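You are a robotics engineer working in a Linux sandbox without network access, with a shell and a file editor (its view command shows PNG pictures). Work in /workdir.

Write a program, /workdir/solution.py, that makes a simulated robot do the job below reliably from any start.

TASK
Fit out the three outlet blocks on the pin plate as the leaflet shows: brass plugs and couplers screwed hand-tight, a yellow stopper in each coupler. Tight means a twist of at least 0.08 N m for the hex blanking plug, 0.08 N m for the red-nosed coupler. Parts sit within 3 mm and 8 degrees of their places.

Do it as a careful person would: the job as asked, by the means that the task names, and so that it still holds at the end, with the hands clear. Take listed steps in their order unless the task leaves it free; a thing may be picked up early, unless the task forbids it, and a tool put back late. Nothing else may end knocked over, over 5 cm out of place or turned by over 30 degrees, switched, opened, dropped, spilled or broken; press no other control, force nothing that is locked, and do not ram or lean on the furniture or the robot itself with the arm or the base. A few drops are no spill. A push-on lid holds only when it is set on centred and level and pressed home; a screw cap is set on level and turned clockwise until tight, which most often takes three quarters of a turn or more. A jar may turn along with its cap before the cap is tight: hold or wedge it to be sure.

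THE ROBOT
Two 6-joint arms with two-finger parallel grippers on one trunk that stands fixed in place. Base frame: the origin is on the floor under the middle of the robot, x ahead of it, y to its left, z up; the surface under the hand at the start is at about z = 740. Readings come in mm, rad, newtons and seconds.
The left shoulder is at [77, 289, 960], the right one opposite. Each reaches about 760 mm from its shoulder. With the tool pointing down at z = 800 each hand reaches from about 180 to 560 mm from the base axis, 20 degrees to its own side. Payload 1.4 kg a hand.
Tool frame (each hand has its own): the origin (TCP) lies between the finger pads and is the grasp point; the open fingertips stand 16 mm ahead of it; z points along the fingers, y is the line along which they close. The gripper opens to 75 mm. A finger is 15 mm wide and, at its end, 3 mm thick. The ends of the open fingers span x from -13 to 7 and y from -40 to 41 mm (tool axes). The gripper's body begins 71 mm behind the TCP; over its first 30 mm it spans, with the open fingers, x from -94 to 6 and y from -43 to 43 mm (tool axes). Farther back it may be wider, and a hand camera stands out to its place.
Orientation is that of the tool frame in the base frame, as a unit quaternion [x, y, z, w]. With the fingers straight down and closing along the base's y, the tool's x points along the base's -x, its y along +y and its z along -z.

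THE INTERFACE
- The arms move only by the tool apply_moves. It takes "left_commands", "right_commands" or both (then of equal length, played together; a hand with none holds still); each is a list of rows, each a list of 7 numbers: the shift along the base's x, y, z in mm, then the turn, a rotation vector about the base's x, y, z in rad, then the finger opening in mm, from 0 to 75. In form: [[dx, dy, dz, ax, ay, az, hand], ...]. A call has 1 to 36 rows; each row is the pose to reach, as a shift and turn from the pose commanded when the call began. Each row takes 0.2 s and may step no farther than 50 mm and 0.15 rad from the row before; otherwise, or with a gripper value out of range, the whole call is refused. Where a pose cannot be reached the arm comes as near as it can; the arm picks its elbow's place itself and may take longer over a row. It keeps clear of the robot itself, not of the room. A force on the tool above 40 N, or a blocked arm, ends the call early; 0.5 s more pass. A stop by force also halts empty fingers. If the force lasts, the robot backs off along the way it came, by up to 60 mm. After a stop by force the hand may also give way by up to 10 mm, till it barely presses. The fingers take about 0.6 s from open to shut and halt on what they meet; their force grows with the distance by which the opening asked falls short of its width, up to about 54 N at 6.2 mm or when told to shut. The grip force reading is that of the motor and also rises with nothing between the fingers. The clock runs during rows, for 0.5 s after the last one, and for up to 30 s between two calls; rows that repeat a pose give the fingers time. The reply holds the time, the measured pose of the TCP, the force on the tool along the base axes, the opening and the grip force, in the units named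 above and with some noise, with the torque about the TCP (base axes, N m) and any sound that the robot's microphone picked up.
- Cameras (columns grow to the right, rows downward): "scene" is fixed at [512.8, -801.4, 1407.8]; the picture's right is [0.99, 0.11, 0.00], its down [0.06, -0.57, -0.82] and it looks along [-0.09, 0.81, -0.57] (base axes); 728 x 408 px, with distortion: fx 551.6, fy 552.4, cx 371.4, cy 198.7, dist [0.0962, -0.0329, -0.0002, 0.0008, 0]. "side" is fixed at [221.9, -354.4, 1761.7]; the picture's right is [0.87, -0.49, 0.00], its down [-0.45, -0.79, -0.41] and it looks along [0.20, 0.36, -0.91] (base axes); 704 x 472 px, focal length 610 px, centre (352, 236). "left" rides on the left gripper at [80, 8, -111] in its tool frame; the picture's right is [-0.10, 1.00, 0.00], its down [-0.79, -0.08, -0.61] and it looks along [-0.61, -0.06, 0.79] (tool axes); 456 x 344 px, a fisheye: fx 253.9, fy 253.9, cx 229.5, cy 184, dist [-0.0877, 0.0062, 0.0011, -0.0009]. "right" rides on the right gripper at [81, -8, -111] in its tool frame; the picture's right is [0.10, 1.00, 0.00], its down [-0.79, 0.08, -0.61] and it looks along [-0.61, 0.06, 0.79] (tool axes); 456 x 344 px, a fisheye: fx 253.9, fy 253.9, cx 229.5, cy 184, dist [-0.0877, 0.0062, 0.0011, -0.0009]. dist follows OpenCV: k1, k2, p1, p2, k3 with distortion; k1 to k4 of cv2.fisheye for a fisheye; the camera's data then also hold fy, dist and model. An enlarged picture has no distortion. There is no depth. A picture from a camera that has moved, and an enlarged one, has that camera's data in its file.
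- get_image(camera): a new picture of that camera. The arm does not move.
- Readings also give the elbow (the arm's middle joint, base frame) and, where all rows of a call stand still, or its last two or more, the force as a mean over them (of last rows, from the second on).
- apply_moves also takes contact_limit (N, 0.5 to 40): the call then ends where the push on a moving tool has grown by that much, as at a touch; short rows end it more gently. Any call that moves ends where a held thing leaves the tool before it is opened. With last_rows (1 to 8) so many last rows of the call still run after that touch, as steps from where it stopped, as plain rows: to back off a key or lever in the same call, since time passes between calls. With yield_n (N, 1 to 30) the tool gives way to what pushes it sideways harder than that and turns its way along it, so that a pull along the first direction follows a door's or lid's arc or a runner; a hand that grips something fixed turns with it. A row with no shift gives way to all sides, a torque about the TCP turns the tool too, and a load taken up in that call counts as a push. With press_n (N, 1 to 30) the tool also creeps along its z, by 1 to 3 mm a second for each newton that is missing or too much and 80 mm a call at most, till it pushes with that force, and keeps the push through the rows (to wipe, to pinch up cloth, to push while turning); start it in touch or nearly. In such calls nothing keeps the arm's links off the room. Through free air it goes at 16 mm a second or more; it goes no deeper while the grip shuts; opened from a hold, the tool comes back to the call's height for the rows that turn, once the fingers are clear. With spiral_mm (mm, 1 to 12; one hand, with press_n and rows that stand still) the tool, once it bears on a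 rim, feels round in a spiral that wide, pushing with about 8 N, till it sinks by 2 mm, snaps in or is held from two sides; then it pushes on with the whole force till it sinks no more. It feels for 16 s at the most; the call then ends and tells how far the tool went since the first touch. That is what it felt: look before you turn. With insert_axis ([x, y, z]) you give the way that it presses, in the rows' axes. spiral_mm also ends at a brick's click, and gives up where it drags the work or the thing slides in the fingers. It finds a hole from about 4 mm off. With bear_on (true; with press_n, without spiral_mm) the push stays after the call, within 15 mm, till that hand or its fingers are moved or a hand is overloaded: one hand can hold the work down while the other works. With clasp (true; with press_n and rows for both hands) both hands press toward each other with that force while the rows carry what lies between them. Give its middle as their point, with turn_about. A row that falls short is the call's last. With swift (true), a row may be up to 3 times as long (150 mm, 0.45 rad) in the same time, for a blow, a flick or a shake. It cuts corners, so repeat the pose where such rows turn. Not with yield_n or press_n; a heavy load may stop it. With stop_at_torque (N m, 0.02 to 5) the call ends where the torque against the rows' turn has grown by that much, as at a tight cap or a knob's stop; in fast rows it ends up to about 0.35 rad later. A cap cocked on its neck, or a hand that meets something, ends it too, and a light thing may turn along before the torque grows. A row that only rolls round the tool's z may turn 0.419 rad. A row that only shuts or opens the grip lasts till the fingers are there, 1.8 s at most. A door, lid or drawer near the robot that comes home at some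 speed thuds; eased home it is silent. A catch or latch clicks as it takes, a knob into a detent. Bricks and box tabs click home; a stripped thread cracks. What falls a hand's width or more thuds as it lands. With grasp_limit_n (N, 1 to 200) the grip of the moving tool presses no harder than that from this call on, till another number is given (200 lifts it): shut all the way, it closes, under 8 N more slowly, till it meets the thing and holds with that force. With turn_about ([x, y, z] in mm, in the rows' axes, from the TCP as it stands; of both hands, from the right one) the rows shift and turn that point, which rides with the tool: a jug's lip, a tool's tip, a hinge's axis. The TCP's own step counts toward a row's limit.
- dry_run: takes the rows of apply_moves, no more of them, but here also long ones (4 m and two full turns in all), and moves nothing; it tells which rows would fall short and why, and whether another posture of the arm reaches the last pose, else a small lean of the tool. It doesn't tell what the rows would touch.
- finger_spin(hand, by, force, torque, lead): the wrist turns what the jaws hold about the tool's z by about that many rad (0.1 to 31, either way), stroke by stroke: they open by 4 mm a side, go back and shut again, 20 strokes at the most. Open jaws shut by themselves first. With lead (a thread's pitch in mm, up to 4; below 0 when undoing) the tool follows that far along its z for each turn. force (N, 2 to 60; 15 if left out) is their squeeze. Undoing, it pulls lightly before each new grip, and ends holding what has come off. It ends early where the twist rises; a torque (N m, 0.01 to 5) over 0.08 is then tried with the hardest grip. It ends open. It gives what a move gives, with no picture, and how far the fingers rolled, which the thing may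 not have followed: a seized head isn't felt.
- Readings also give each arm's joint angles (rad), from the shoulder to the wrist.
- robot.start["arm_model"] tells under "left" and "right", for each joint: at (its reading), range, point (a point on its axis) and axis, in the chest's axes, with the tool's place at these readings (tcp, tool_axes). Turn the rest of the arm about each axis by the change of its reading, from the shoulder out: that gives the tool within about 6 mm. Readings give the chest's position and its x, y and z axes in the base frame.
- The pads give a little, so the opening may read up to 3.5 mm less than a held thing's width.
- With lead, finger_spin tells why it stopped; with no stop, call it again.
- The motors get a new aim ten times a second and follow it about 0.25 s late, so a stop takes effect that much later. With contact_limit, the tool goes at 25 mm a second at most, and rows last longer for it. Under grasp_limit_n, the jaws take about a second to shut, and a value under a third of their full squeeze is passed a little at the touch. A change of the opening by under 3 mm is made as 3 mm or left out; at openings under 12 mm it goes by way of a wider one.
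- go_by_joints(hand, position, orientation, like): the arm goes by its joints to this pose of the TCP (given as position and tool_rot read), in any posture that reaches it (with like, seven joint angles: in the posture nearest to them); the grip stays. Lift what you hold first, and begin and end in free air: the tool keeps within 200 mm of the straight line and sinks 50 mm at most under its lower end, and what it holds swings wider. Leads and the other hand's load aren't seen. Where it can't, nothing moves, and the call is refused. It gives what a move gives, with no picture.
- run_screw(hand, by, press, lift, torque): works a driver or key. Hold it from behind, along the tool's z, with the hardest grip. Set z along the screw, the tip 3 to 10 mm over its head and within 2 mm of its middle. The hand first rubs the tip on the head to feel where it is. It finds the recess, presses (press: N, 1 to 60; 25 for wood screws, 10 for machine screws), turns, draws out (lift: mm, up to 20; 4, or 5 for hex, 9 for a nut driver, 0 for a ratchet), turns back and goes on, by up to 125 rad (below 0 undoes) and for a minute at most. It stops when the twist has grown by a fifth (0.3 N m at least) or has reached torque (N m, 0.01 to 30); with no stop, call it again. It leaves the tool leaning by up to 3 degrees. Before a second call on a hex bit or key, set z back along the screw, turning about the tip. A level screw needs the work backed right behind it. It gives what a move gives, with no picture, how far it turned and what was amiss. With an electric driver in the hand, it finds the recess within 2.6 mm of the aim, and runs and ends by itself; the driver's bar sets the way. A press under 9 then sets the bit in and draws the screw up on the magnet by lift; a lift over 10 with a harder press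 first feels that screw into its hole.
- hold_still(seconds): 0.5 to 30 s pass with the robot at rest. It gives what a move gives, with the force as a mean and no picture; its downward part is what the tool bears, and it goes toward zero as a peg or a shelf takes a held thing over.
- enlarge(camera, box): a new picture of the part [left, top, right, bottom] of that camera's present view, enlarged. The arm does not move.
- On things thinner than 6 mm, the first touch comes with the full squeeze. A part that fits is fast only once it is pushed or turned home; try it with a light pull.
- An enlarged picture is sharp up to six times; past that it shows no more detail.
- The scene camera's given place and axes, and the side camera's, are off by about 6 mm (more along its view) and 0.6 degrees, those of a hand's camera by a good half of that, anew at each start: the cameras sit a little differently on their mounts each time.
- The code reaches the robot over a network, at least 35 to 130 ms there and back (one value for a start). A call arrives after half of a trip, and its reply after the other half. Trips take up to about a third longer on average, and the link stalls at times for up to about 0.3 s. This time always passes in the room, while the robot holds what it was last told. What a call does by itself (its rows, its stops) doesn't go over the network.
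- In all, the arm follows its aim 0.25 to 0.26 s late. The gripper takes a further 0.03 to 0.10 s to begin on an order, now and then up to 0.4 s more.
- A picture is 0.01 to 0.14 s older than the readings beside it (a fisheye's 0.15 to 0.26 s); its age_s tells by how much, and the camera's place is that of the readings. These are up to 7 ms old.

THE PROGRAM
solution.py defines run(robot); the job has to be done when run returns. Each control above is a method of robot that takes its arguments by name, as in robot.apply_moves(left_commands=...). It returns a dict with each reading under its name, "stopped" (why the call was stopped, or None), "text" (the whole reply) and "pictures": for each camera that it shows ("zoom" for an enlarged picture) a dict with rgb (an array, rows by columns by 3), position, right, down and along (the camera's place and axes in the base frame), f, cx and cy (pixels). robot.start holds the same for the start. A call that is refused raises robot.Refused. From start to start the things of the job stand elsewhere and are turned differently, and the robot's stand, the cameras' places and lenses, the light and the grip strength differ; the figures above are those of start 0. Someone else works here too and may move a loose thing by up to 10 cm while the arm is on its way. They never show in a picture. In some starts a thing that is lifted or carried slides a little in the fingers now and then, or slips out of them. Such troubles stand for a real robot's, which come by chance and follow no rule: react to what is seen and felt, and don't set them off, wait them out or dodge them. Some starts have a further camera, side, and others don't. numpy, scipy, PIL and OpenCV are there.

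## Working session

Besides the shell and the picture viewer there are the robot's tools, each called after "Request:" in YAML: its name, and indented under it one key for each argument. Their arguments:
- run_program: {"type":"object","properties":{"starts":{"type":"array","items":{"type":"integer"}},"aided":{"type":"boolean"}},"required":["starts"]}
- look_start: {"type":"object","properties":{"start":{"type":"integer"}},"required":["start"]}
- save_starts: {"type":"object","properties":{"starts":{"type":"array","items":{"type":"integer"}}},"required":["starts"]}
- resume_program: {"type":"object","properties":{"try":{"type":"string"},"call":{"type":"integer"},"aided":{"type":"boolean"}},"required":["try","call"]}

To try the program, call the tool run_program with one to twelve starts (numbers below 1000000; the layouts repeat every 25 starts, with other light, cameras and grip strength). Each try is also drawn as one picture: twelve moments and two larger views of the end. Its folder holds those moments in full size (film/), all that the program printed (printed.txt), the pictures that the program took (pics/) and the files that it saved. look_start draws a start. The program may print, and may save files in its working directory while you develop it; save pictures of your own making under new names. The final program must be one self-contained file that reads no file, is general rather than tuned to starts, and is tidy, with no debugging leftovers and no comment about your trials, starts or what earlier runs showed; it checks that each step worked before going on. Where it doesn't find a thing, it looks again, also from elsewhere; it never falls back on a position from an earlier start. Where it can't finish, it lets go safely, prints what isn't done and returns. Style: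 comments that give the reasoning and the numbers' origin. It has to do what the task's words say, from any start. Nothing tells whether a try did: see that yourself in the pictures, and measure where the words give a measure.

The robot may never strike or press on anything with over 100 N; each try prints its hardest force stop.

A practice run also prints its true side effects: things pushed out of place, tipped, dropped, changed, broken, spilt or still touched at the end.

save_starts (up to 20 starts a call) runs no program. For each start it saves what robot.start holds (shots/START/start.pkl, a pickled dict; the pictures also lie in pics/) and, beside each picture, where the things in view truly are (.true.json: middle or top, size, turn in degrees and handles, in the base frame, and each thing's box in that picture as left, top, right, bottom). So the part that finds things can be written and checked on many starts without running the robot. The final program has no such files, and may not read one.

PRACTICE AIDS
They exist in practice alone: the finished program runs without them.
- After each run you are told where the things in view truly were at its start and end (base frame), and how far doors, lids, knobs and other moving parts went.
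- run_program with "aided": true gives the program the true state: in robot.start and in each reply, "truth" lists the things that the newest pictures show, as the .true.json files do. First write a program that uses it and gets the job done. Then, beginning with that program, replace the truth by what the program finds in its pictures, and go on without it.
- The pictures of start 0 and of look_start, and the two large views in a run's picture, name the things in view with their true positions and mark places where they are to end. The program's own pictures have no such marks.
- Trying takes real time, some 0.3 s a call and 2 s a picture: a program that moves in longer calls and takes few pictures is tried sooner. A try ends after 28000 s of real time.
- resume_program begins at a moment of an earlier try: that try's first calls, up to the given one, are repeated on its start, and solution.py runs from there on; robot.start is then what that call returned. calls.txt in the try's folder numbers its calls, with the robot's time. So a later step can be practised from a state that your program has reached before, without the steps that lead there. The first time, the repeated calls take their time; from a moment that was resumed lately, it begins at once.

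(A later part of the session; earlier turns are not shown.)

View /tmp/a.png

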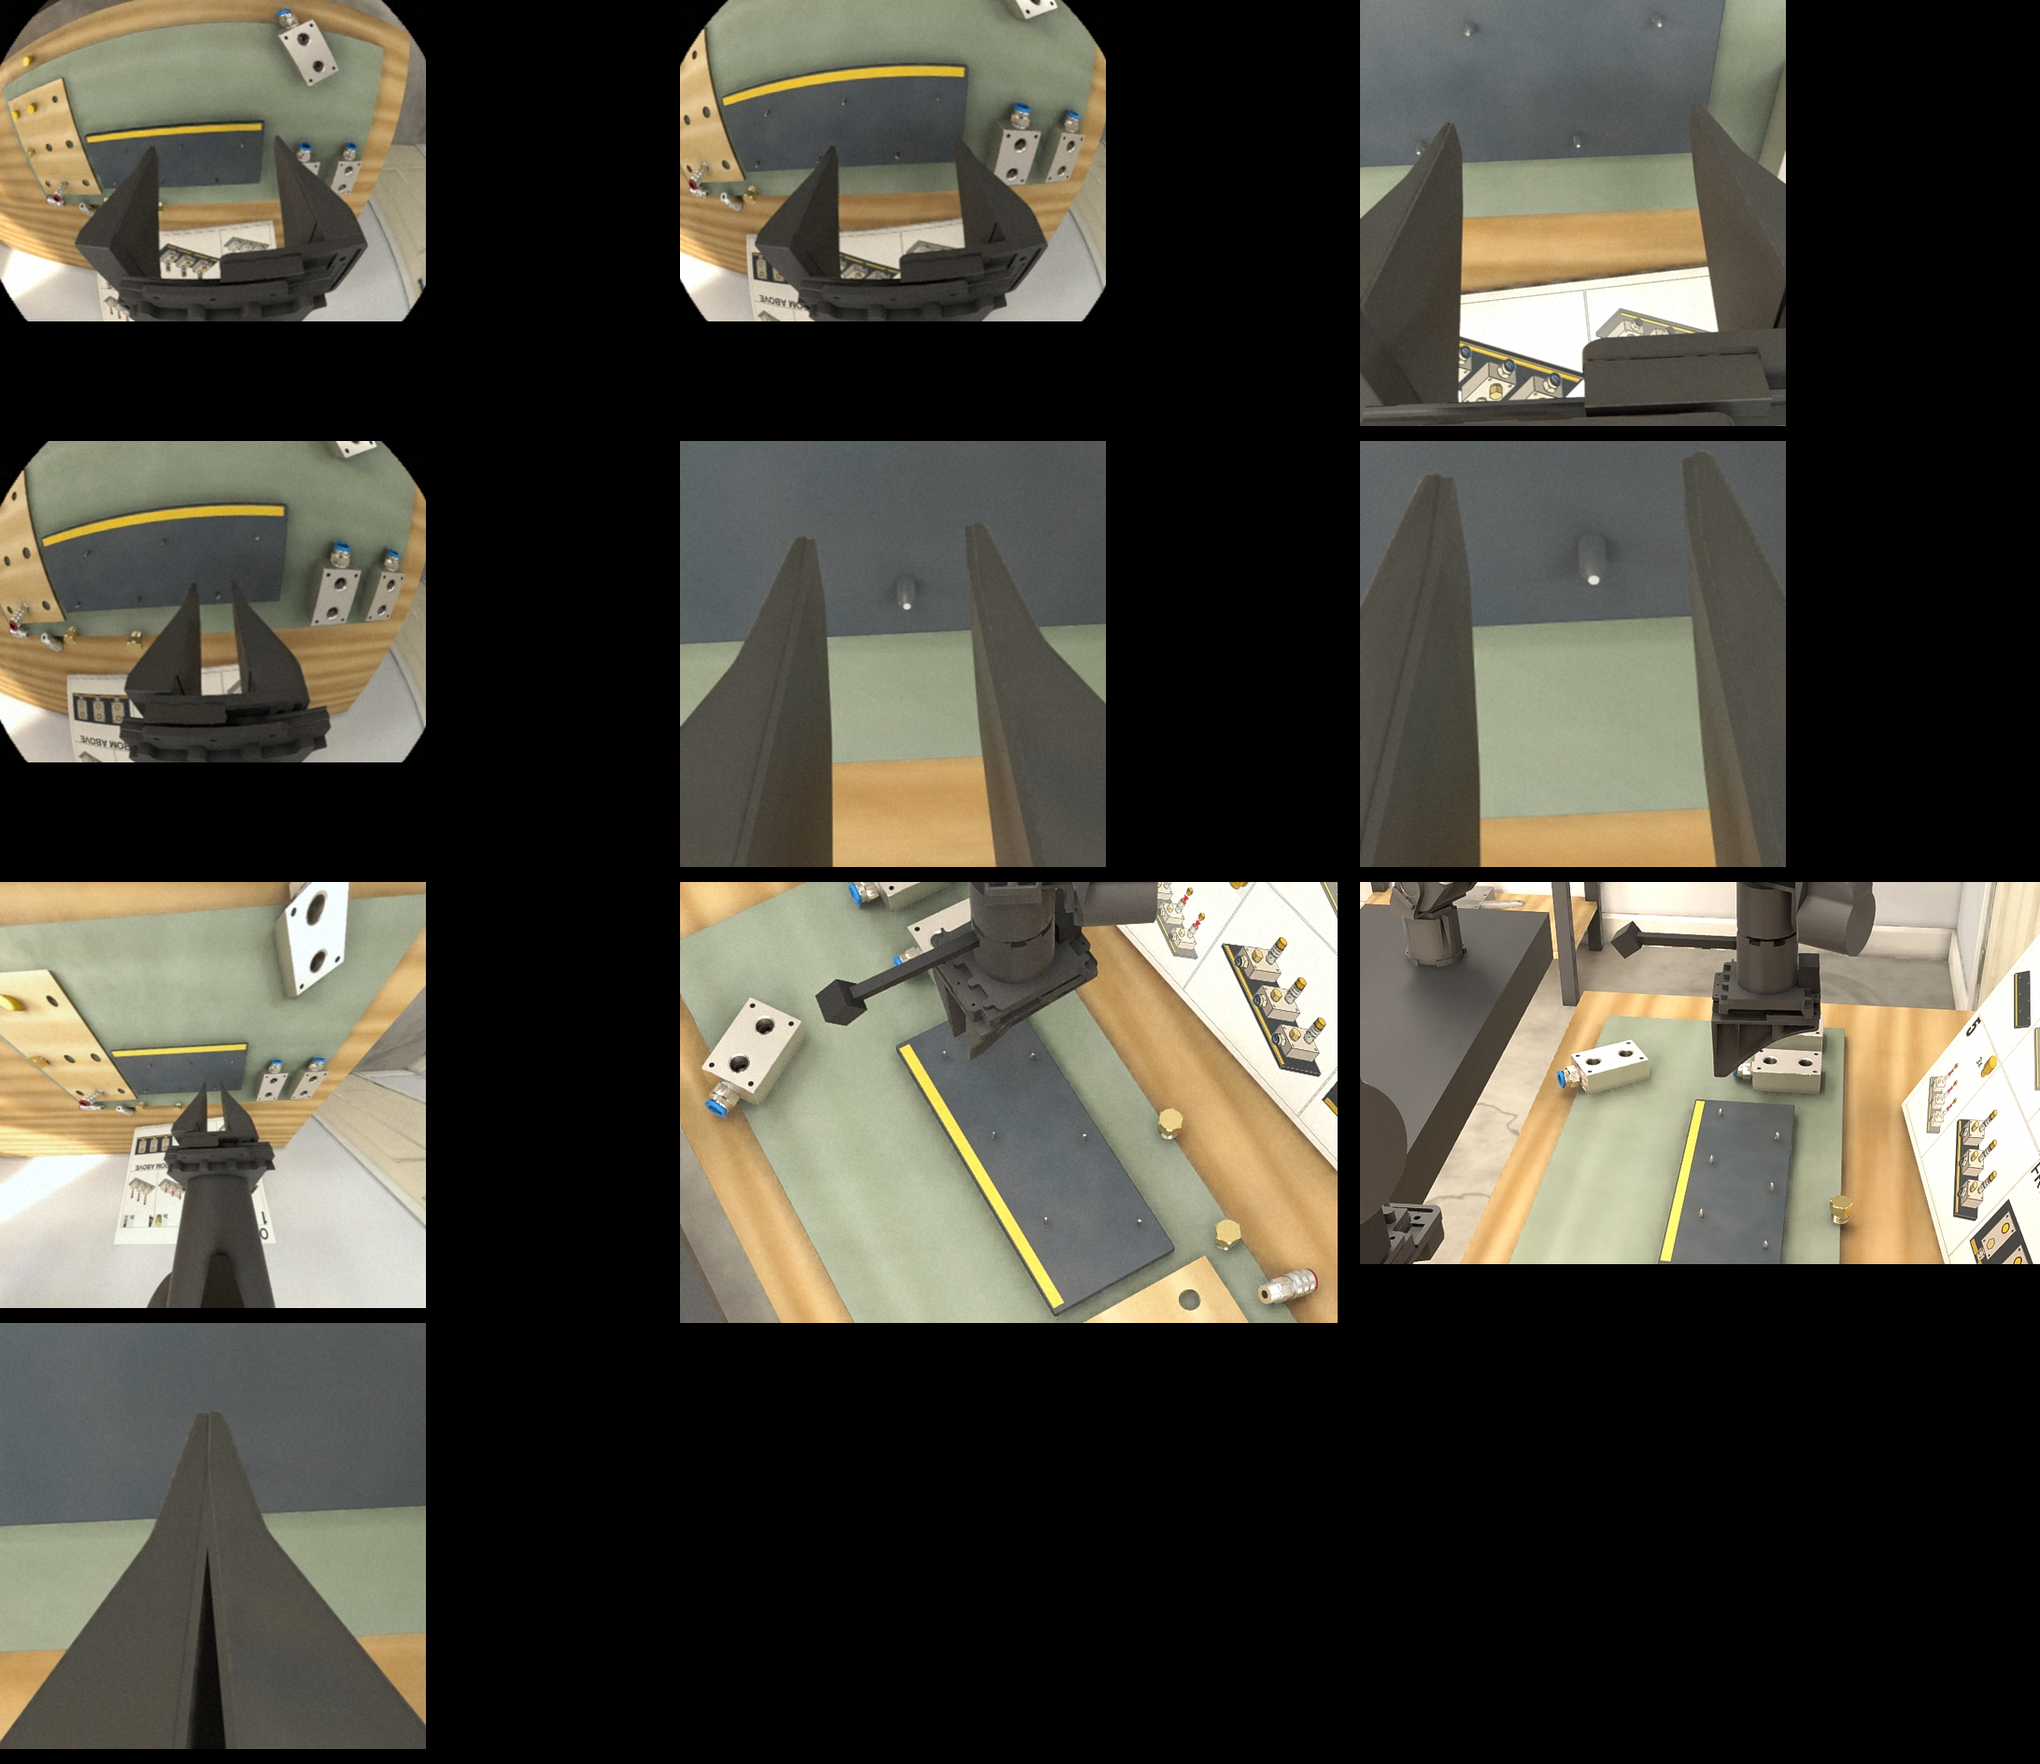

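```bash
cd /workdir; grep -o "dict_keys.*" runs/005_start0/printed.txt | cut -c400-; cat > dev/m0.py <<'E'
import numpy as np, json
np.set_printoptions(precision=1,suppress=True,linewidth=150)
def bp(n,uv,z):
    c=json.load(open(f'runs/004_start0/pics/{n:03d}_zoom.json'))
    o=[]
    for u,v in uv:
        d=np.array(c['right'])*(u-c['cx'])/c['f']+np.array(c['down'])*(v-c['cy'])/c['f']+c['along']
        p=np.array(c['position']); o.append((p+d*(z-p[2])/d[2])[:2]-[395,35])
    return np.array(o)
off=lambda L,x,y:[(a-x,b-y) for a,b in L]
print('plate',bp(10,off([(850,521),(1277,829),(1094,932)],704,472),764).tolist())
print('stripe',bp(10,off([(856,524),(870,518),(1106,914),(1091,921)],704,472),764))
print('pins',bp(10,off([(925,540),(1058,542),(999,662),(1138,665),(1079,792),(1221,796)],704,472),764))
print('rack',bp(8,off([(934,116),(1139,430),(906,194),(738,288),(805,399),(1047,413),(886,194),(926,194)],704,0),758))
print('board',bp(8,off([(1231,435)],704,0),752))
print('rack',bp(9,off([(175,538),(281,557),(570,574),(263,557),(299,557),(545,574),(595,574)],0,472),758))
b=bp(7,[(250,74),(388,137),(267,332),(121,263),(256,95),(359,143),(252,303),(148,253),(289,148),(220,248),(260,148),(318,148)],778)
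a=np.radians(33);R=np.array([[np.cos(a),-np.sin(a)],[np.sin(a),np.cos(a)]])
print((b-b[:4].mean(0))@R, b[:4].mean(0)+[395,35])
E
python3 dev/m0.py
```

```text
tion', 'chest axes', 'pictures']) dict_keys([])

plate [[-8.745775624783619, 135.57148191768317], [99.8027552625091, -132.45892631241782], [-9.276838120912487, -133.436183932447]]
stripe [[  -6.7  132.3]
 [   1.7  131.8]
 [   0.7 -128.3]
 [  -7.7 -127.7]]
pins [[  21.5  104.8]
 [  84.2   67.7]
 [  21.3   20.6]
 [  84.7  -17.5]
 [  21.5  -64.6]
 [  84.3 -102.8]]
rack [[ 118.2 -148.1]
 [ 117.8 -307.3]
 [  88.2 -172.3]
 [   3.2 -172.2]
 [   3.3 -227.1]
 [  88.3 -282.3]
 [  80.6 -168. ]
 [  95.8 -176.6]]
board [[ 151.9 -327.6]]
rack [[-111.  -147.8]
 [ -81.8 -172.1]
 [   3.1 -227.4]
 [ -87.3 -169. ]
 [ -76.4 -175.2]
 [  -4.5 -223.1]
 [  10.8 -231.7]]
[[ 37.4  26.3]
 [ 38.  -24.5]
 [-37.4 -27.3]
 [-38.   25.5]
 [ 31.8  20.5]
 [ 32.  -17.5]
 [-31.1 -17.9]
 [-31.2  20. ]
 [ 20.3   1. ]
 [-19.5   1.2]
 [ 16.2   9.1]
 [ 24.5  -7. ]] [281.1 223.3]
```

```bash
cd /workdir; cat > dev/k.py <<'E'
import numpy as np
from scipy.spatial.transform import Rotation
def rot(v): return Rotation.from_rotvec(v).as_matrix()
def rotvec(R): return Rotation.from_matrix(R).as_rotvec()
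def pose(R,p):
    T=np.eye(4);T[:3,:3]=R;T[:3,3]=p;return T
def inv(T): return pose(T[:3,:3].T,-T[:3,:3].T@T[:3,3])
SIDE={'left':1.,'right':-1.}
def joints(hand):
    s=SIDE[hand]
    P=np.array([[60,300*s,919],[80,300*s,960],[80,300*s,1224],[20,300*s,1469],[20,300*s,1543],[20,300*s,1543.]])
    A=np.array([[0,0,-s],[0,1,0],[0,1,0],[0,1,0],[-s,0,0],[0,1,0.]])
    T=pose(np.array([[1,0,0],[0,0,-s],[0,s,0.]]),[64,133.7*s,1543])
    return P,A,T
def fk(hand,q,full=False):
    P,A,T0=joints(hand);T=np.eye(4);ax=[]
    for p,a,x in zip(P,A,q):
        ax.append((T[:3,:3]@p+T[:3,3],T[:3,:3]@a))
        R=rot(a*x);T=T@pose(R,p-R@p)
    return (T@T0,ax) if full else T@T0
LO=np.array([-2.583,-1.536,0.30,-1.536,0.035,-2.059]);HI=np.array([3.019,2.059,3.054,1.536,3.107,2.059])
def ik(hand,T):
    s=SIDE[hand];R=T[:3,:3]
    w=T[:3,3]-44*R[:,0]-166.3*R[:,2]-[60,300*s,960]
    az=np.arctan2(w[1],w[0]);r=np.hypot(w[0],w[1])
    L=rot([0,0,-az])@R
    z=L[:,2]
    q6=np.arccos(np.clip(-s*z[1],-1,1));pitch=np.arctan2(z[0],z[2])%(2*np.pi)
    u=r-20-74*np.sin(pitch);h=w[2]-74*np.cos(pitch)
    f=np.hypot(60,245);d=np.hypot(u,h)
    c=(d*d-264**2-f*f)/(2*264*f)
    e=np.arccos(np.clip(c,-1,1))
    q2=np.arctan2(u,h)-np.arctan2(f*np.sin(e),264+f*np.cos(e));q4=e+np.arctan2(60,245)
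    M=rot([0,pitch,0])@rot([-s*q6,0,0])@np.array([[1,0,0],[0,0,-s],[0,s,0.]])
    M=M.T@L
    q7=-s*np.arctan2(M[1,0],M[0,0])
    return np.array([-s*az,q2,q4,pitch-q2-q4,q6,q7]),264+f-d
DOWN=np.diag([-1.,1,-1])
def tool(yaw=0,lean=0,side=0):
    return rot([0,0,yaw])@rot([0,-lean,0])@rot([side,0,0])@DOWN
def ok(hand,T,m=0.08):
    q,sl=ik(hand,T);return sl>5 and np.all(q>LO+m) and np.all(q<HI-m)
if __name__=='__main__':
    np.set_printoptions(precision=3,suppress=True,linewidth=150)
    import pickle
    for s in (0,3):
      d=pickle.load(open(f'shots/{s}/start.pkl','rb'))
      for h in SIDE:
        T=pose(Rotation.from_quat(d[h+'_tool_rot']).as_matrix(),d[h+'_position'])
        print(ik(h,T),d[h+'_joint angles'],fk(h,ik(h,T)[0])[:3,3]-T[:3,3])
    for h in SIDE:
        T=pose(tool(.5,.4,.3),[400,50,800]);print(np.abs(fk(h,ik(h,T)[0])-T).max())
    for lean in (0,10,15,20,25,30):
      for p in ([515,0,835],[515,-35,835],[475,0,805],[465,0,835]):
        ys=[y for y in range(-180,180,3) if ok('right',pose(tool(np.radians(y),np.radians(lean)),p))]
        print(lean,p,(min(ys),max(ys),len(ys)*3) if ys else None)
E
python3 dev/k.py
(cat dev/k.py | sed '/^if __name__/,$d'; cat <<'E'
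import pickle
def run(robot):
    log=[]
    rng=np.random.default_rng(1)
    from itertools import product
    tr={t['name']:t for t in robot.start['truth']}
    c=np.array(tr['outlet parts board']['centre'])
    def keep(r): return {k:v for k,v in r.items() if k not in('text','truth','pictures')}
    for hand in ('left','right'):
        s=SIDE[hand]; other='right' if s>0 else 'left'
        robot.go_by_joints(hand=other,position=[250,-s*430,1000],orientation=[0,1,0,0])
        n=0
        while n<20:
            p=np.array([c[0]+rng.uniform(-90,110),c[1]+(rng.uniform(-120,250) if s>0 else rng.uniform(-260,30)),rng.uniform(850,930)])
            R=tool(rng.uniform(-1.3,1.3),rng.uniform(-.45,.55),rng.uniform(-.15,.15))
            T=pose(R,p)
            if not ok(hand,T,.15): continue
            try: r0=robot.go_by_joints(hand=hand,position=p.tolist(),orientation=Rotation.from_matrix(R).as_quat().tolist())
            except robot.Refused as e: print(e); continue
            r=robot.hold_still(seconds=.5)
            pic=robot.get_image(camera=hand)['pictures'][hand]
            log.append(dict(hand=hand,cmd=T,r0=keep(r0),r=keep(r),pic=pic,board=c)); n+=1
    pickle.dump(log,open('cal.pkl','wb'))
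    robot.go_by_joints(hand='right',position=[400,-100,850],orientation=[0,1,0,0])
    steps=[]
    for ax in range(3):
        for d in [1]*7+[-1]*12+[5]:
            row=[0]*6+[75];row[ax]=d
            r=robot.apply_moves(right_commands=[row]);steps.append((ax,d,keep(r)))
    for i in range(4): steps.append((0,0,keep(robot.hold_still(seconds=2))))
    pickle.dump(steps,open('steps.pkl','wb'))
E
) > solution.py
```

```text
(array([0.576, 0.329, 1.477, 1.332, 1.566, 0.57 ]), np.float64(95.6268100851903)) [0.576, 0.328, 0.0, 1.48, 1.33, 1.564, 0.571] [0. 0. 0.]
(array([-0.622,  0.075,  1.614,  1.447,  1.582, -0.616]), np.float64(117.04612814681025)) [-0.621, 0.075, 0.0, 1.614, 1.447, 1.581, -0.614] [ 0. -0.  0.]
(array([0.81 , 0.376, 1.412, 1.347, 1.575, 0.808]), np.float64(86.03134608688583)) [0.812, 0.375, 0.0, 1.412, 1.346, 1.576, 0.808] [-0.  0.  0.]
(array([0.116, 0.029, 1.584, 1.528, 1.565, 0.118]), np.float64(112.20370321503816)) [0.115, 0.03, 0.0, 1.583, 1.529, 1.564, 0.115] [ 0. -0.  0.]
2.2737367544323206e-13
2.2737367544323206e-13
0 [515, 0, 835] None
0 [515, -35, 835] (-87, 147, 30)
0 [475, 0, 805] (-81, 153, 84)
0 [465, 0, 835] (-81, 153, 90)
10 [515, 0, 835] None
10 [515, -35, 835] None
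10 [475, 0, 805] (-78, 150, 231)
10 [465, 0, 835] (-78, 150, 231)
15 [515, 0, 835] None
15 [515, -35, 835] (-30, 90, 123)
15 [475, 0, 805] (-75, 147, 225)
15 [465, 0, 835] (-72, 144, 219)
20 [515, 0, 835] (-12, 78, 93)
20 [515, -35, 835] (-45, 105, 153)
20 [475, 0, 805] (-66, 138, 207)
20 [465, 0, 835] (-63, 135, 201)
25 [515, 0, 835] (-27, 96, 126)
25 [515, -35, 835] (-48, 108, 159)
25 [475, 0, 805] (-60, 132, 195)
25 [465, 0, 835] (-57, 132, 192)
30 [515, 0, 835] (-33, 102, 138)
30 [515, -35, 835] (-48, 111, 162)
30 [475, 0, 805] (-57, 129, 189)
30 [465, 0, 835] (-54, 129, 186)
```

Request:
run_program:
  starts: [0,8]
  aided: true

```text
start 0: the program ran to its end; ended at 158 s after 187 calls; force stops 0; side effects: none; picture: runs/006_start0/film.png
truly, at the start (base frame, mm): twin-port outlet block middle [468.0, 235.0, 765.0], turned 0.0 degrees; yellow dust stopper middle [225.0, -190.0, 749.0], turned -95.0 degrees; twin-port outlet block middle [468.0, 322.0, 765.0], turned 0.0 degrees; yellow dust stopper middle [310.0, -195.0, 761.0], turned -90.0 degrees; twin-port outlet block middle [267.0, 216.0, 765.0], turned 33.0 degrees; yellow dust stopper middle [310.0, -250.0, 761.0], turned -90.0 degrees; hex blanking plug middle [544.0, -7.0, 763.0], turned 80.0 degrees; red-nosed coupler middle [551.0, -169.0, 760.0], turned 86.0 degrees; hex blanking plug middle [532.0, -111.0, 763.0], turned 153.0 degrees; red-nosed coupler middle [480.0, -195.0, 777.0], turned -90.0 degrees; hex blanking plug middle [395.0, -250.0, 763.0], turned -90.0 degrees; red-nosed coupler middle [527.0, -251.0, 762.0], turned -11.0 degrees; outlet parts board middle [395.0, 35.0, 749.0], turned -90.0 degrees; pin plate middle [437.0, 35.0, 762.0], turned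 -90.0 degrees; outlet block leaflet middle [730.0, 12.0, 873.0], turned -83.0 degrees
truly, at the end (base frame, mm): twin-port outlet block middle [468.0, 235.0, 765.0], turned 0.0 degrees; yellow dust stopper middle [225.0, -190.0, 749.0], turned -95.0 degrees; twin-port outlet block middle [468.0, 322.0, 765.0], turned 0.0 degrees; yellow dust stopper middle [310.0, -195.0, 761.0], turned -90.0 degrees; twin-port outlet block middle [267.0, 216.0, 765.0], turned 33.0 degrees; yellow dust stopper middle [310.0, -250.0, 761.0], turned -90.0 degrees; hex blanking plug middle [544.0, -7.0, 763.0], turned 80.0 degrees; red-nosed coupler middle [551.0, -169.0, 760.0], turned 86.0 degrees; hex blanking plug middle [532.0, -111.0, 763.0], turned 153.0 degrees; red-nosed coupler middle [480.0, -195.0, 777.0], turned -90.0 degrees; hex blanking plug middle [395.0, -250.0, 763.0], turned -90.0 degrees; red-nosed coupler middle [527.0, -251.0, 762.0], turned -11.0 degrees; outlet parts board middle [395.0, 35.0, 749.0], turned -90.0 degrees; pin plate middle [437.0, 35.0, 762.0], turned -90.0 degrees; outlet block leaflet middle [730.0, 12.0, 873.0], turned -83.0 degrees

start 8: the program ran to its end; ended at 155 s after 187 calls; force stops 0; side effects: none; picture: runs/006_start8/film.png
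truly, at the start (base frame, mm): twin-port outlet block middle [418.0, 285.0, 765.0], turned 0.0 degrees; yellow dust stopper middle [215.0, 9.0, 761.0], turned 163.0 degrees; twin-port outlet block middle [418.0, 372.0, 765.0], turned 0.0 degrees; yellow dust stopper middle [216.0, -40.0, 761.0], turned -75.0 degrees; twin-port outlet block middle [205.0, 289.0, 765.0], turned 171.0 degrees; yellow dust stopper middle [260.0, -200.0, 761.0], turned -90.0 degrees; hex blanking plug middle [345.0, -90.0, 763.0], turned -90.0 degrees; red-nosed coupler middle [482.0, 73.0, 762.0], turned -167.0 degrees; hex blanking plug middle [489.0, -121.0, 763.0], turned 37.0 degrees; red-nosed coupler middle [523.0, 91.0, 750.0], turned 31.0 degrees; hex blanking plug middle [345.0, -200.0, 763.0], turned -90.0 degrees; red-nosed coupler middle [446.0, -281.0, 749.0], turned 94.0 degrees; outlet parts board middle [345.0, 85.0, 749.0], turned -90.0 degrees; pin plate middle [387.0, 85.0, 762.0], turned -90.0 degrees; outlet block leaflet middle [682.0, 49.0, 873.0], turned -96.0 degrees
truly, at the end (base frame, mm): twin-port outlet block middle [418.0, 285.0, 765.0], turned 0.0 degrees; yellow dust stopper middle [215.0, 9.0, 761.0], turned 163.0 degrees; twin-port outlet block middle [418.0, 372.0, 765.0], turned 0.0 degrees; yellow dust stopper middle [216.0, -40.0, 761.0], turned -75.0 degrees; twin-port outlet block middle [205.0, 289.0, 765.0], turned 171.0 degrees; yellow dust stopper middle [260.0, -200.0, 761.0], turned -90.0 degrees; hex blanking plug middle [345.0, -90.0, 763.0], turned -90.0 degrees; red-nosed coupler middle [482.0, 73.0, 762.0], turned -167.0 degrees; hex blanking plug middle [489.0, -121.0, 763.0], turned 37.0 degrees; red-nosed coupler middle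 [523.0, 91.0, 750.0], turned 31.0 degrees; hex blanking plug middle [345.0, -200.0, 763.0], turned -90.0 degrees; red-nosed coupler middle [446.0, -281.0, 749.0], turned 94.0 degrees; outlet parts board middle [345.0, 85.0, 749.0], turned -90.0 degrees; pin plate middle [387.0, 85.0, 762.0], turned -90.0 degrees; outlet block leaflet middle [682.0, 49.0, 873.0], turned -96.0 degrees
```

```bash
cd /workdir; ls runs/*/ | head -40
```

```text
runs/002_start1/:
pics

runs/004_start0/:
calls.txt
film
film.png
pics
printed.txt
solution.py

runs/005_start0/:
calls.txt
film
film.png
pics
printed.txt
solution.py

runs/006_start0/:
cal.pkl
calls.txt
film
film.png
pics
printed.txt
solution.py
steps.pkl

runs/006_start8/:
cal.pkl
calls.txt
film
film.png
pics
printed.txt
solution.py
steps.pkl
```

```bash
cd /workdir; cat > dev/a1.py <<'E'
import pickle,sys; sys.path.insert(0,'dev')
from k import *
np.set_printoptions(precision=1,suppress=True,linewidth=170)
st=pickle.load(open('runs/006_start0/steps.pkl','rb'))
cmd=np.array([400,-100,850.])
for ax in range(3):
    out=[]
    for a,d,r in st:
        if a==ax and d:
            cmd[a]+=d; out.append((cmd[a],r['right_position'][a],r['right_ft_force'][a]))
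    o=np.array(out);print(o[:,0]);print(o[:,1]);print(o[:,2])
print([r['right_position'] for a,d,r in st[-5:]])
L=pickle.load(open('runs/006_start0/cal.pkl','rb'))
for e in L[::3]:
    h=e['hand'];T=e['cmd']
    o=[]
    for r in (e['r0'],e['r']):
        M=pose(Rotation.from_quat(r[h+'_tool_rot']).as_matrix(),r[h+'_position'])
        o+=[M[:3,3]-T[:3,3]]
    print(h,*o,np.degrees(ik(h,M)[0]-ik(h,T)[0]).round(2).tolist(),r[h+'_mean force'],r[h+'_ft_torque'])
E
python3 dev/a1.py
```

```text
[401. 402. 403. 404. 405. 406. 407. 406. 405. 404. 403. 402. 401. 400. 399. 398. 397. 396. 395. 400.]
[398.6 399.2 401.4 401.6 403.3 404.4 405.9 405.7 405.7 404.7 403.4 402.  400.7 399.1 398.5 396.9 396.3 394.9 394.5 398.6]
[-0.8 -1.8 -2.1 -1.6 -2.4 -4.1 -1.9  0.1 -0.8  0.8  0.6  1.3  0.8  1.2  2.4  0.6  1.5  1.6  1.4 -1.2]
[ -99.  -98.  -97.  -96.  -95.  -94.  -93.  -94.  -95.  -96.  -97.  -98.  -99. -100. -101. -102. -103. -104. -105. -100.]
[ -99.9  -98.8  -99.   -97.3  -96.6  -95.3  -94.2  -94.7  -94.6  -94.7  -95.2  -95.6  -95.7  -97.   -98.2  -99.1 -100.1 -100.8 -102.7 -101. ]
[-0.7 -0.7 -1.9 -1.3 -0.7 -1.4 -1.  -0.7 -1.3 -0.5 -0.5 -0.9  0.3  0.8  2.1  1.   0.2  0.7  0.7 -1.1]
[851. 852. 853. 854. 855. 856. 857. 856. 855. 854. 853. 852. 851. 850. 849. 848. 847. 846. 845. 850.]
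[848.7 850.1 850.4 850.9 851.2 851.4 852.2 852.1 852.1 852.1 852.  851.8 851.9 851.3 851.3 851.1 849.7 848.8 848.8 849. ]
[-0.1 -0.9 -0.9 -1.  -1.3 -0.1 -0.9 -1.1 -0.3  0.7  0.3 -0.3  0.3  0.6  0.2  0.6  0.7  0.4 -0.4 -1.3]
[[400.2, -100.5, 849.0], [399.9, -100.0, 849.0], [399.9, -100.0, 849.0], [399.9, -100.0, 849.0], [399.9, -100.0, 849.0]]
left [3.7 1.4 5. ] [3.4 1.8 4.6] [-0.1, -0.46, -0.62, 0.19, 0.32, -0.18] [0.0, 0.11, 0.48] [-0.01, 0.0, -0.01]
left [-2.9 -1.1 -1. ] [-2.6 -1.  -1. ] [0.11, 0.01, 0.24, -0.0, -0.71, -0.4] [-1.52, 0.92, -0.49] [-0.01, 0.04, -0.02]
left [-4.  -3.1  3.5] [-3.1 -1.8  3.6] [0.28, -0.36, -0.2, 0.37, -0.41, -0.07] [-1.78, 2.46, -0.79] [-0.02, 0.02, 0.02]
left [ 1.7  2.9 -2.8] [ 1.6  2.7 -3.1] [-0.14, 0.43, 0.02, -0.39, 0.51, -0.43] [1.25, 0.14, 0.22] [-0.01, 0.0, 0.0]
left [-6.2 -6.6  4.8] [-1.2 -1.2  5.1] [0.05, -1.2, 1.17, -0.6, -0.51, -0.32] [-2.43, 1.82, -0.52] [-0.04, 0.01, -0.01]
left [-1.5 -0.3  1.6] [-1.6 -0.4  1.7] [0.11, -0.65, 0.61, -0.41, -0.19, -0.54] [-1.82, 1.01, -0.04] [0.0, -0.01, -0.07]
left [ 1.5 -0.7  5.2] [ 1.1 -0.5  3.8] [-0.04, -0.44, -0.29, 0.34, -0.09, -0.26] [-0.72, 0.76, 0.42] [0.0, 0.03, -0.04]
right [-0.6  0.6  2.3] [-0.1  0.1  2.4] [0.1, -0.5, 0.29, -0.18, 0.11, -0.56] [-1.56, -1.24, -0.31] [-0.01, 0.02, 0.03]
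right [ 3.   0.4 -2.3] [ 3.1 -0.1 -2.4] [0.04, 0.27, -0.15, -0.65, 0.6, 0.48] [1.4, 0.59, 0.13] [-0.01, -0.02, -0.04]
right [-1.6  0.4  3.2] [-0.5  0.6  3.5] [-0.04, -0.48, 0.13, -0.02, -0.33, 0.29] [-0.16, 0.01, 0.35] [0.06, 0.04, -0.03]
right [-1.1  0.2  1.3] [-1.5  0.7  1.3] [0.05, -0.53, 0.38, -0.15, -0.37, 0.18] [-1.77, -1.25, -0.31] [0.0, 0.03, 0.03]
right [-2.9 -1.9  2.1] [-1.5 -1.8  2.2] [0.03, -0.57, 0.37, 0.29, 0.27, -0.21] [-2.15, -1.44, -0.07] [0.02, 0.01, 0.0]
right [-0.7 -0.3 -3.9] [-0.5 -0.8 -3.8] [0.05, 0.67, -0.13, 0.05, 0.4, 0.48] [1.38, 0.48, -0.17] [-0.02, 0.0, -0.05]
right [-2.2 -0.4 -5.9] [-2.6  0.4 -5.8] [0.21, 0.73, 0.32, -0.15, -0.09, -0.3] [-0.47, -0.19, -0.97] [0.04, -0.03, 0.01]
```

```bash
cd /workdir; cat > dev/v0.py <<'E'
import numpy as np, cv2
from k import *
from scipy.ndimage import map_coordinates
class Picture:
    def __init__(s,d):
        s.rgb=np.asarray(d['rgb']);s.h,s.w=s.rgb.shape[:2]
        s.f=np.array([d['f'],d.get('fy',d['f'])]);s.c=np.array([d['cx'],d['cy']])
        s.model=d.get('model');s.dist=np.array(d.get('dist',[0]*5),float)
        U,_,V=np.linalg.svd(np.c_[d['right'],d['down'],d['along']])
        s.T=pose(U@V,d['position'])
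        s.log=np.log(cv2.GaussianBlur(s.rgb.astype(np.float32),(0,0),.6)+8)
    def px(s,P):
        if s.model=='fisheye':
            r=np.hypot(P[...,0],P[...,1])+1e-9;t=np.arctan2(r,P[...,2]);t2=t*t;k=s.dist
            xy=P[...,:2]*(t*(1+t2*(k[0]+t2*(k[1]+t2*(k[2]+t2*k[3]))))/r)[...,None]
        else:
            xy=P[...,:2]/np.maximum(P[...,2:],1e-3)
            if s.model=='radial':
                k=s.dist;r2=np.minimum((xy**2).sum(-1,keepdims=True),1.5);xy=xy*(1+r2*(k[0]+r2*k[1]))
        return xy*s.f+s.c
    def proj(s,P,T=None):
        T=s.T if T is None else T
        return s.px((np.asarray(P,float)-T[:3,3])@T[:3,:3])
    def at(s,uv):
        m=uv.astype(np.float32)
        return cv2.remap(s.log,m[...,0],m[...,1],cv2.INTER_LINEAR,borderMode=cv2.BORDER_REPLICATE)
GREEN,WOOD,RACK,DARK,YELLOW=[np.log(np.array(c)+8.) for c in([135,148,118],[205,155,90],[225,185,125],[72,78,84],[235,195,50])]
def box_edges(x0,x1,y0,y1,z0,z1,eye,step,cin,cout):
    out=[]
    C=np.array([[x0,y0],[x1,y0],[x1,y1],[x0,y1]],float)
    for a,b in zip(C,np.roll(C,-1,0)):
        L=np.linalg.norm(b-a);t=(b-a)/L;n=np.array([t[1],-t[0]])
        z=z0 if (eye[:2]-a)@n>0 else z1
        k=max(2,int(L/step))
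        for u in (np.arange(k)+.5)/k: out.append([*(a+(b-a)*u),z,*t,0,*n,0,*cin,*cout])
    return out
def fixture(eye,G):
    E=box_edges(-150,150,-330,330,740,752,eye,10,GREEN,WOOD)
    E+=box_edges(-13,97,-135,135,752,G['pz'],eye,6,DARK,GREEN)
    E+=box_edges(G['s0'],G['s1'],-G['sy'],G['sy'],G['pz'],G['pz'],eye,6,YELLOW,DARK)
    E+=box_edges(-G['rx'],G['rx'],G['r0'],G['r1'],752,758,eye,6,RACK,GREEN)
    return np.array(E)
G0=dict(pz=764,s0=-10.5,s1=-2.5,sy=130,rx=115,r0=-310,r1=-150)
def handmask(pic,uv):
    u,v=uv[...,0],uv[...,1]
    return (v>135)&(u>70)&(u<400)
def match(pic,T,E,reach):
    P=E[:,:3];uv=pic.proj(P,T);t=pic.proj(P+E[:,3:6],T)-uv;o=pic.proj(P+E[:,6:9],T)-uv
    n=np.c_[t[:,1],-t[:,0]];n/=np.linalg.norm(n,axis=1,keepdims=True)+1e-9;n*=np.sign((n*o).sum(1))[:,None]
    s=np.arange(-reach-2,reach+2.1,.5)
    L=uv[:,None]+s[None,:,None]*n[:,None]
    c=pic.at(L)
    W=np.eye(3)-.75/3
    d=(E[:,12:15]-E[:,9:12])@W;dn=np.linalg.norm(d,axis=1);d/=dn[:,None]
    g=(c[:,6:]-c[:,:-6])@W
    sc=(g*d[:,None]).sum(2);cs=sc/(np.linalg.norm(g,axis=2)+1e-6)
    sc=np.minimum(sc/dn[:,None],1.5)*(cs>.7)
    Lm=L[:,3:-3]
    sc*=(np.hypot(*(Lm-pic.c).transpose(2,0,1))<238)&(Lm[...,0]>2)&(Lm[...,0]<pic.w-3)&(Lm[...,1]>2)&(Lm[...,1]<pic.h-3)&~handmask(pic,Lm)
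    k=(sc*(1-.3*(s[3:-3]/reach)**2)).argmax(1);i=np.arange(len(k))
    good=(sc[i,k]>.35)&(k>1)&(k<sc.shape[1]-2)
    lin=((np.exp(c[:,1:])-np.exp(c[:,:-1]))*(np.exp(E[:,12:15])-np.exp(E[:,9:12]))[:,None]).sum(2)
    lin=((np.diff(c,axis=1)@W)*d[:,None]).sum(2)
    idx=np.clip(k[:,None]+np.arange(0,6),0,lin.shape[1]-1);w=np.maximum(lin[i[:,None],idx],0)**2+1e-9
    off=((s[idx]+.25)*w).sum(1)/w.sum(1)
    return good,uv+off[:,None]*n,n
def nudge(T,x): return T@pose(rot(x[3:]),x[:3])
def locate(pic,T,G=G0):
    for reach,sig in((30,10),(20,5),(10,2.5),(5,1),(3,.6),(3,.5)):
        E=fixture(T[:3,3],G);good,m,n=match(pic,T,E,reach)
        P,m,n=E[good,:3],m[good],n[good]
        for it in range(5):
            r=((pic.proj(P,T)-m)*n).sum(1)
            J=np.array([(((pic.proj(P,nudge(T,e))-m)*n).sum(1)-r)/e.sum() for e in np.diag([.01]*3+[1e-4]*3)]).T
            w=1/(1+(r/sig)**2)**2
            H=J.T@(J*w[:,None])/sig**2+np.diag([1/30**2]*3+[1/.1**2]*3)
            T=nudge(T,-np.linalg.solve(H,J.T@(w*r)/sig**2))
    return T,r,P,m,n,np.linalg.inv(H),good
E
cat > dev/a2.py <<'E'
import pickle,sys; sys.path.insert(0,'dev')
from v0 import *
np.set_printoptions(precision=1,suppress=True,linewidth=170)
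res=[];ims=[]
for run in ('006_start0','006_start8'):
  L=pickle.load(open(f'runs/{run}/cal.pkl','rb'))
  for i,e in enumerate(L):
    h=e['hand'];pic=Picture(e['pic']);B=pose(np.eye(3),[*e['board'][:2],0])
    T,r,P,m,n,C,good=locate(pic,inv(B)@pic.T)
    M=pose(Rotation.from_quat(e['r'][h+'_tool_rot']).as_matrix(),e['r'][h+'_position'])
    Tt=B@T@inv(pic.T)@M
    if run[-1]=='0' and i%2==0:print(i,h,(abs(r)<1).sum(),len(r),'%.2f'%np.median(abs(r)),Tt[:3,3]-M[:3,3],np.degrees(rotvec(Tt[:3,:3]@M[:3,:3].T)),np.degrees(ik(h,Tt)[0]-ik(h,M)[0]),np.sqrt(np.diag(C))[:3])
    res.append(dict(run=run,h=h,M=M,Tt=Tt,n=(abs(r)<1).sum(),sd=np.sqrt(np.diag(C)),cmd=e['cmd'],T=T,pic=e['pic'],P=P,m=m,nn=n,good=good))
    im=pic.rgb.copy()
    for u in pic.proj(fixture(T[:3,3],G0)[:,:3],T): cv2.circle(im,tuple(int(round(x)) for x in u),0,(255,0,0),-1)
    ims.append(im)
pickle.dump(res,open('/tmp/res.pkl','wb'))
cv2.imwrite('/tmp/a.png',np.vstack([np.hstack(ims[i:i+12:4]) for i in (0,20,41)])[...,::-1])
E
python3 dev/a2.py
```

```text
0 left 59 61 0.06 [ 6.   4.9 -1.4] [1.3 0.9 2.9] [-0.3  1.3 -1.9  1.1  1.3  2.7] [1.1 1.5 0.6]
2 left 151 180 0.12 [ 2.4  3.  -4.8] [ 1.6 -0.9  2.6] [-0.4 -0.1  0.9 -1.5  1.   2.6] [0.9 0.6 0.4]
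4 left 77 112 0.37 [-2.4 -1.9 -3.1] [ 0.7 -1.   2.9] [ 1.1  0.2  0.6 -1.   2.   3.7] [0.7 1.4 0.6]
6 left 209 264 0.44 [-1.2 -0.6 -3.6] [ 0.3 -2.6  2.5] [ 1.1 -0.9  2.7 -1.7  2.6  3.6] [0.4 0.7 0.3]
8 left 94 121 0.14 [ 0.7  3.  -1.6] [0.5 0.9 3.2] [-0.3  1.2 -1.8  1.5  0.7  2.8] [0.6 1.1 0.9]
10 left 114 195 0.75 [ 2.2  8.1 -1.6] [ 0.1 -1.5  2.7] [-1.1 -1.4  2.1 -1.8  0.9  1.5] [1.3 1.1 0.6]
12 left 194 238 0.16 [ 1.9  0.1 -1.4] [ 0.4 -0.5  2.9] [ 0.   0.4 -0.6  0.3  1.2  2.8] [0.3 0.5 0.2]
14 left 102 137 0.19 [-0.1  1.4  1.7] [ 0.5 -1.2  2.6] [ 0.1 -1.5  1.6 -1.3  1.1  2.5] [0.4 1.4 0.5]
16 left 119 163 0.44 [ 5.  -3.4 -1.7] [ 1.1 -0.3  2.3] [ 0.3  2.3 -3.3  1.6  1.   2.7] [0.5 0.7 0.3]
18 left 121 221 0.56 [-0.8 -3.3  1.1] [ 0.5 -1.6  4. ] [ 1.7 -0.   0.1  0.1  3.8  4.6] [0.8 0.4 0.3]
20 right 178 196 0.28 [2.2 7.4 4.8] [ 1.4 -4.9 -2.8] [ 1.1 -4.2  6.6 -7.6  1.8  3.5] [0.5 0.9 0.7]
22 right 209 305 0.45 [-2.1  9.1  2.6] [ 2.3 -7.7 -2. ] [ 3.1 -5.8  6.8 -7.8  3.4  4.3] [0.5 0.5 0.2]
24 right 123 126 0.13 [  2.    7.6 -11.7] [-0.4 -6.1 -2.1] [ 1.6 -3.9  6.1 -8.4  1.7  4.1] [0.8 1.9 0.6]
26 right 136 152 0.13 [ 5.4  7.9 -4.4] [ 0.4 -4.1 -2.4] [ 1.3 -1.9  3.  -5.5  1.3  3.6] [0.5 1.2 0.5]
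28 right 140 145 0.16 [  0.3  12.  -10.1] [ 1.1 -6.5 -1.9] [ 2.2 -3.5  6.1 -8.5  2.   4.4] [0.4 0.7 0.2]
30 right 110 129 0.10 [-1.4 13.7 -3.5] [ 3.9 -5.1 -2.2] [ 1.6 -3.5  5.  -7.3  0.4  3.8] [0.9 1.2 0.6]
32 right 103 120 0.13 [-1.6 13.8 -1.1] [ 3.9 -5.  -2.2] [ 1.7 -3.5  4.6 -6.9  0.6  4. ] [0.9 1.1 0.7]
34 right 149 173 0.09 [1.1 9.3 0.6] [ 0.2 -3.7 -2.4] [ 1.8 -2.7  4.7 -6.8  2.3  3.9] [0.4 0.5 0.3]
36 right 122 147 0.17 [ 1.8  8.9 -0.8] [ 1.3 -4.7 -2.7] [ 1.3 -3.4  5.5 -7.5  1.3  3.9] [0.6 0.7 0.6]
38 right 148 167 0.09 [ 3.5 -2.4 -9.7] [-2.6 -4.2 -1.6] [ 0.4 -3.1  5.  -6.7  2.2  2.7] [0.7 1.  0.6]
```

View /tmp/a.png

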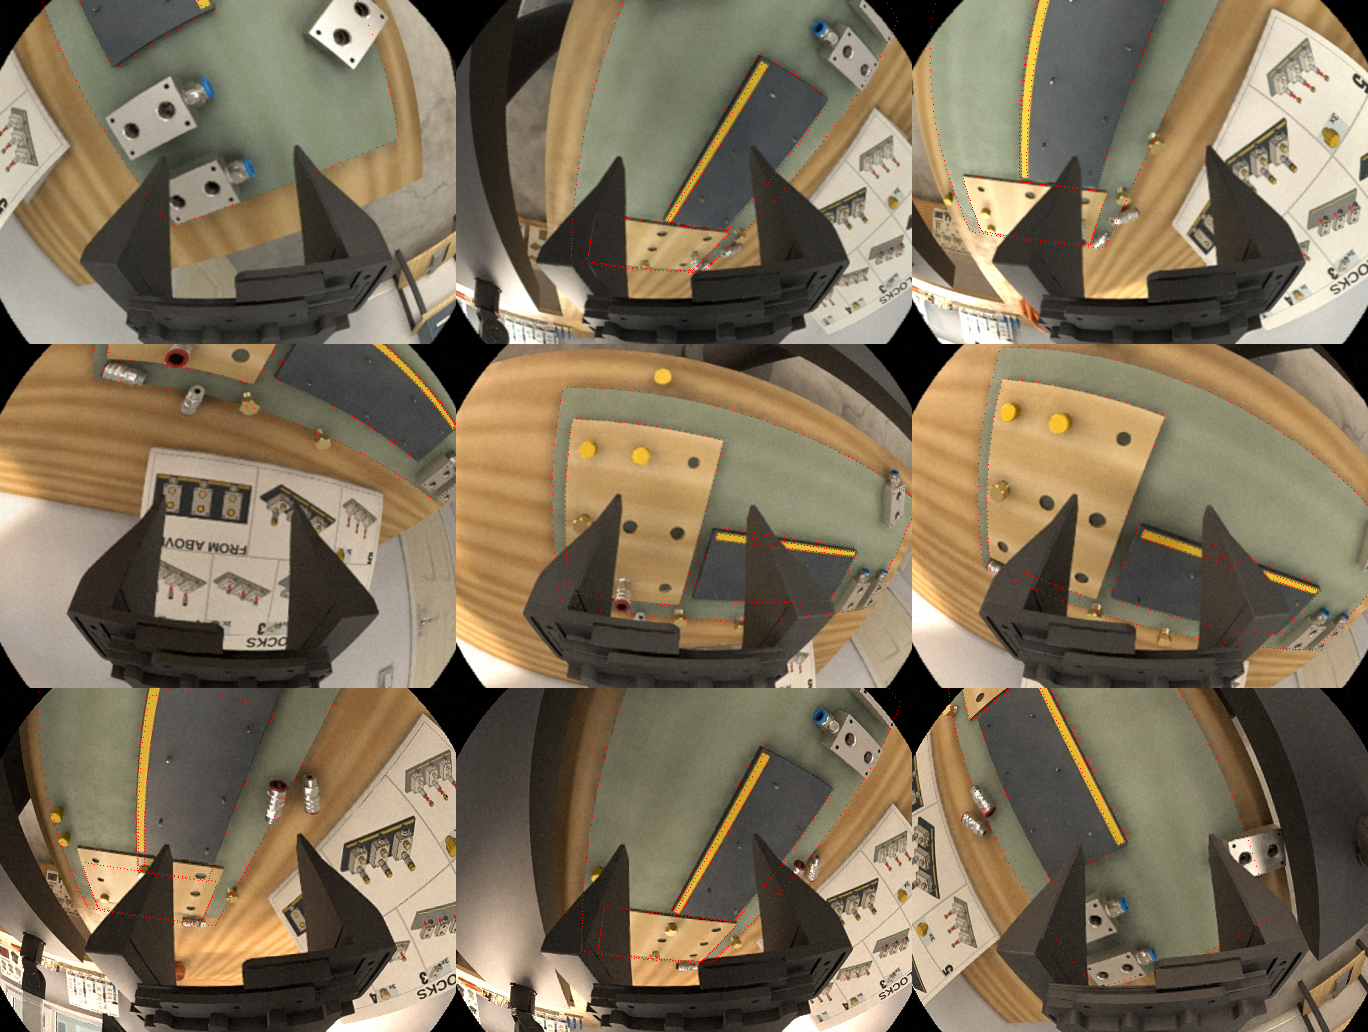

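```bash
cd /workdir; cat > dev/a3.py <<'E'
import pickle,sys; sys.path.insert(0,'dev')
import v0
from v0 import *
from scipy.optimize import least_squares
np.set_printoptions(precision=2,suppress=True,linewidth=170)
res=pickle.load(open('/tmp/res.pkl','rb'))
names='px0 px1 py0 py1 pz s0 s1 sy0 sy1 sz rx0 rx1 r0 r1 rz'.split()
g=np.array([-13,97,-135,135,764,-10.5,-2.5,-130,130,764,-115,115,-310,-150,758.])
def fx(eye,g):
    E=box_edges(-150,150,-330,330,740,752,eye,10.01,GREEN,WOOD)
    E+=box_edges(*g[:4],752,g[4],eye,6.37,DARK,GREEN)
    E+=box_edges(*g[5:9],g[9],g[9],eye,6.37,YELLOW,DARK)
    E+=box_edges(*g[10:14],752,g[14],eye,6.37,RACK,GREEN)
    return np.array(E)
v0.fixture=fx
pics=[Picture(e['pic']) for e in res]
for it in range(5):
    H=np.eye(15)*1e-3;b=np.zeros(15);med=[]
    for e,pic in zip(res,pics):
        T,r,P,m,n,C,good=locate(pic,e['T'],g);e['Tt']=e['Tt']@inv(inv(pic.T)@e['M'])@inv(e['T'])@T@inv(pic.T)@e['M'];e['T']=T;e['sd']=np.sqrt(np.diag(C))
        eye=T[:3,3]
        f=lambda T,g:((pic.proj(fx(eye,g)[good,:3],T)-m)*n).sum(1)
        if len(fx(eye,g))!=len(good): continue
        r=f(T,g);med.append(np.median(abs(r)))
        try:
          Jp=np.array([(f(nudge(T,d),g)-r)/d.sum() for d in np.diag([.01]*3+[1e-4]*3)]).T
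          Jg=np.array([(f(T,g+d)-r)/d.sum() for d in np.eye(15)*.001]).T
        except Exception: continue
        w=np.sqrt(1/(1+(r/1.)**2)**2)[:,None];Jp*=w;Jg*=w;r=r*w[:,0]
        Q=np.linalg.qr(Jp)[0];Jg-=Q@(Q.T@Jg);r=r-Q@(Q.T@r)
        H+=Jg.T@Jg;b+=Jg.T@r
    g=g-np.linalg.solve(H,b);print(np.mean(med),g)
pickle.dump(res,open('/tmp/res2.pkl','wb'))
E
python3 dev/a3.py
```

```text
0.24414033274001126 [ -11.97   97.07 -135.46  135.35  763.14  -10.86   -1.11 -130.9   131.18  762.68 -115.45  115.67 -310.85 -150.42  757.91]
0.16179094382059592 [ -11.64   97.52 -135.6   136.08  762.08  -10.92   -0.53 -131.37  132.06  761.85 -115.62  115.95 -311.07 -150.51  757.85]
0.13140985318397674 [ -11.53   98.   -135.6   136.56  761.23  -10.91   -0.23 -131.6   132.52  761.32 -115.68  116.11 -311.19 -150.56  757.73]
0.1250247149163536 [ -11.51   98.25 -135.56  136.74  760.8   -10.92   -0.12 -131.75  132.72  761.06 -115.71  116.19 -311.25 -150.61  757.67]
0.12427475819632261 [ -11.52   98.35 -135.51  136.86  760.62  -10.92   -0.07 -131.8   132.86  760.92 -115.72  116.22 -311.26 -150.61  757.64]
```

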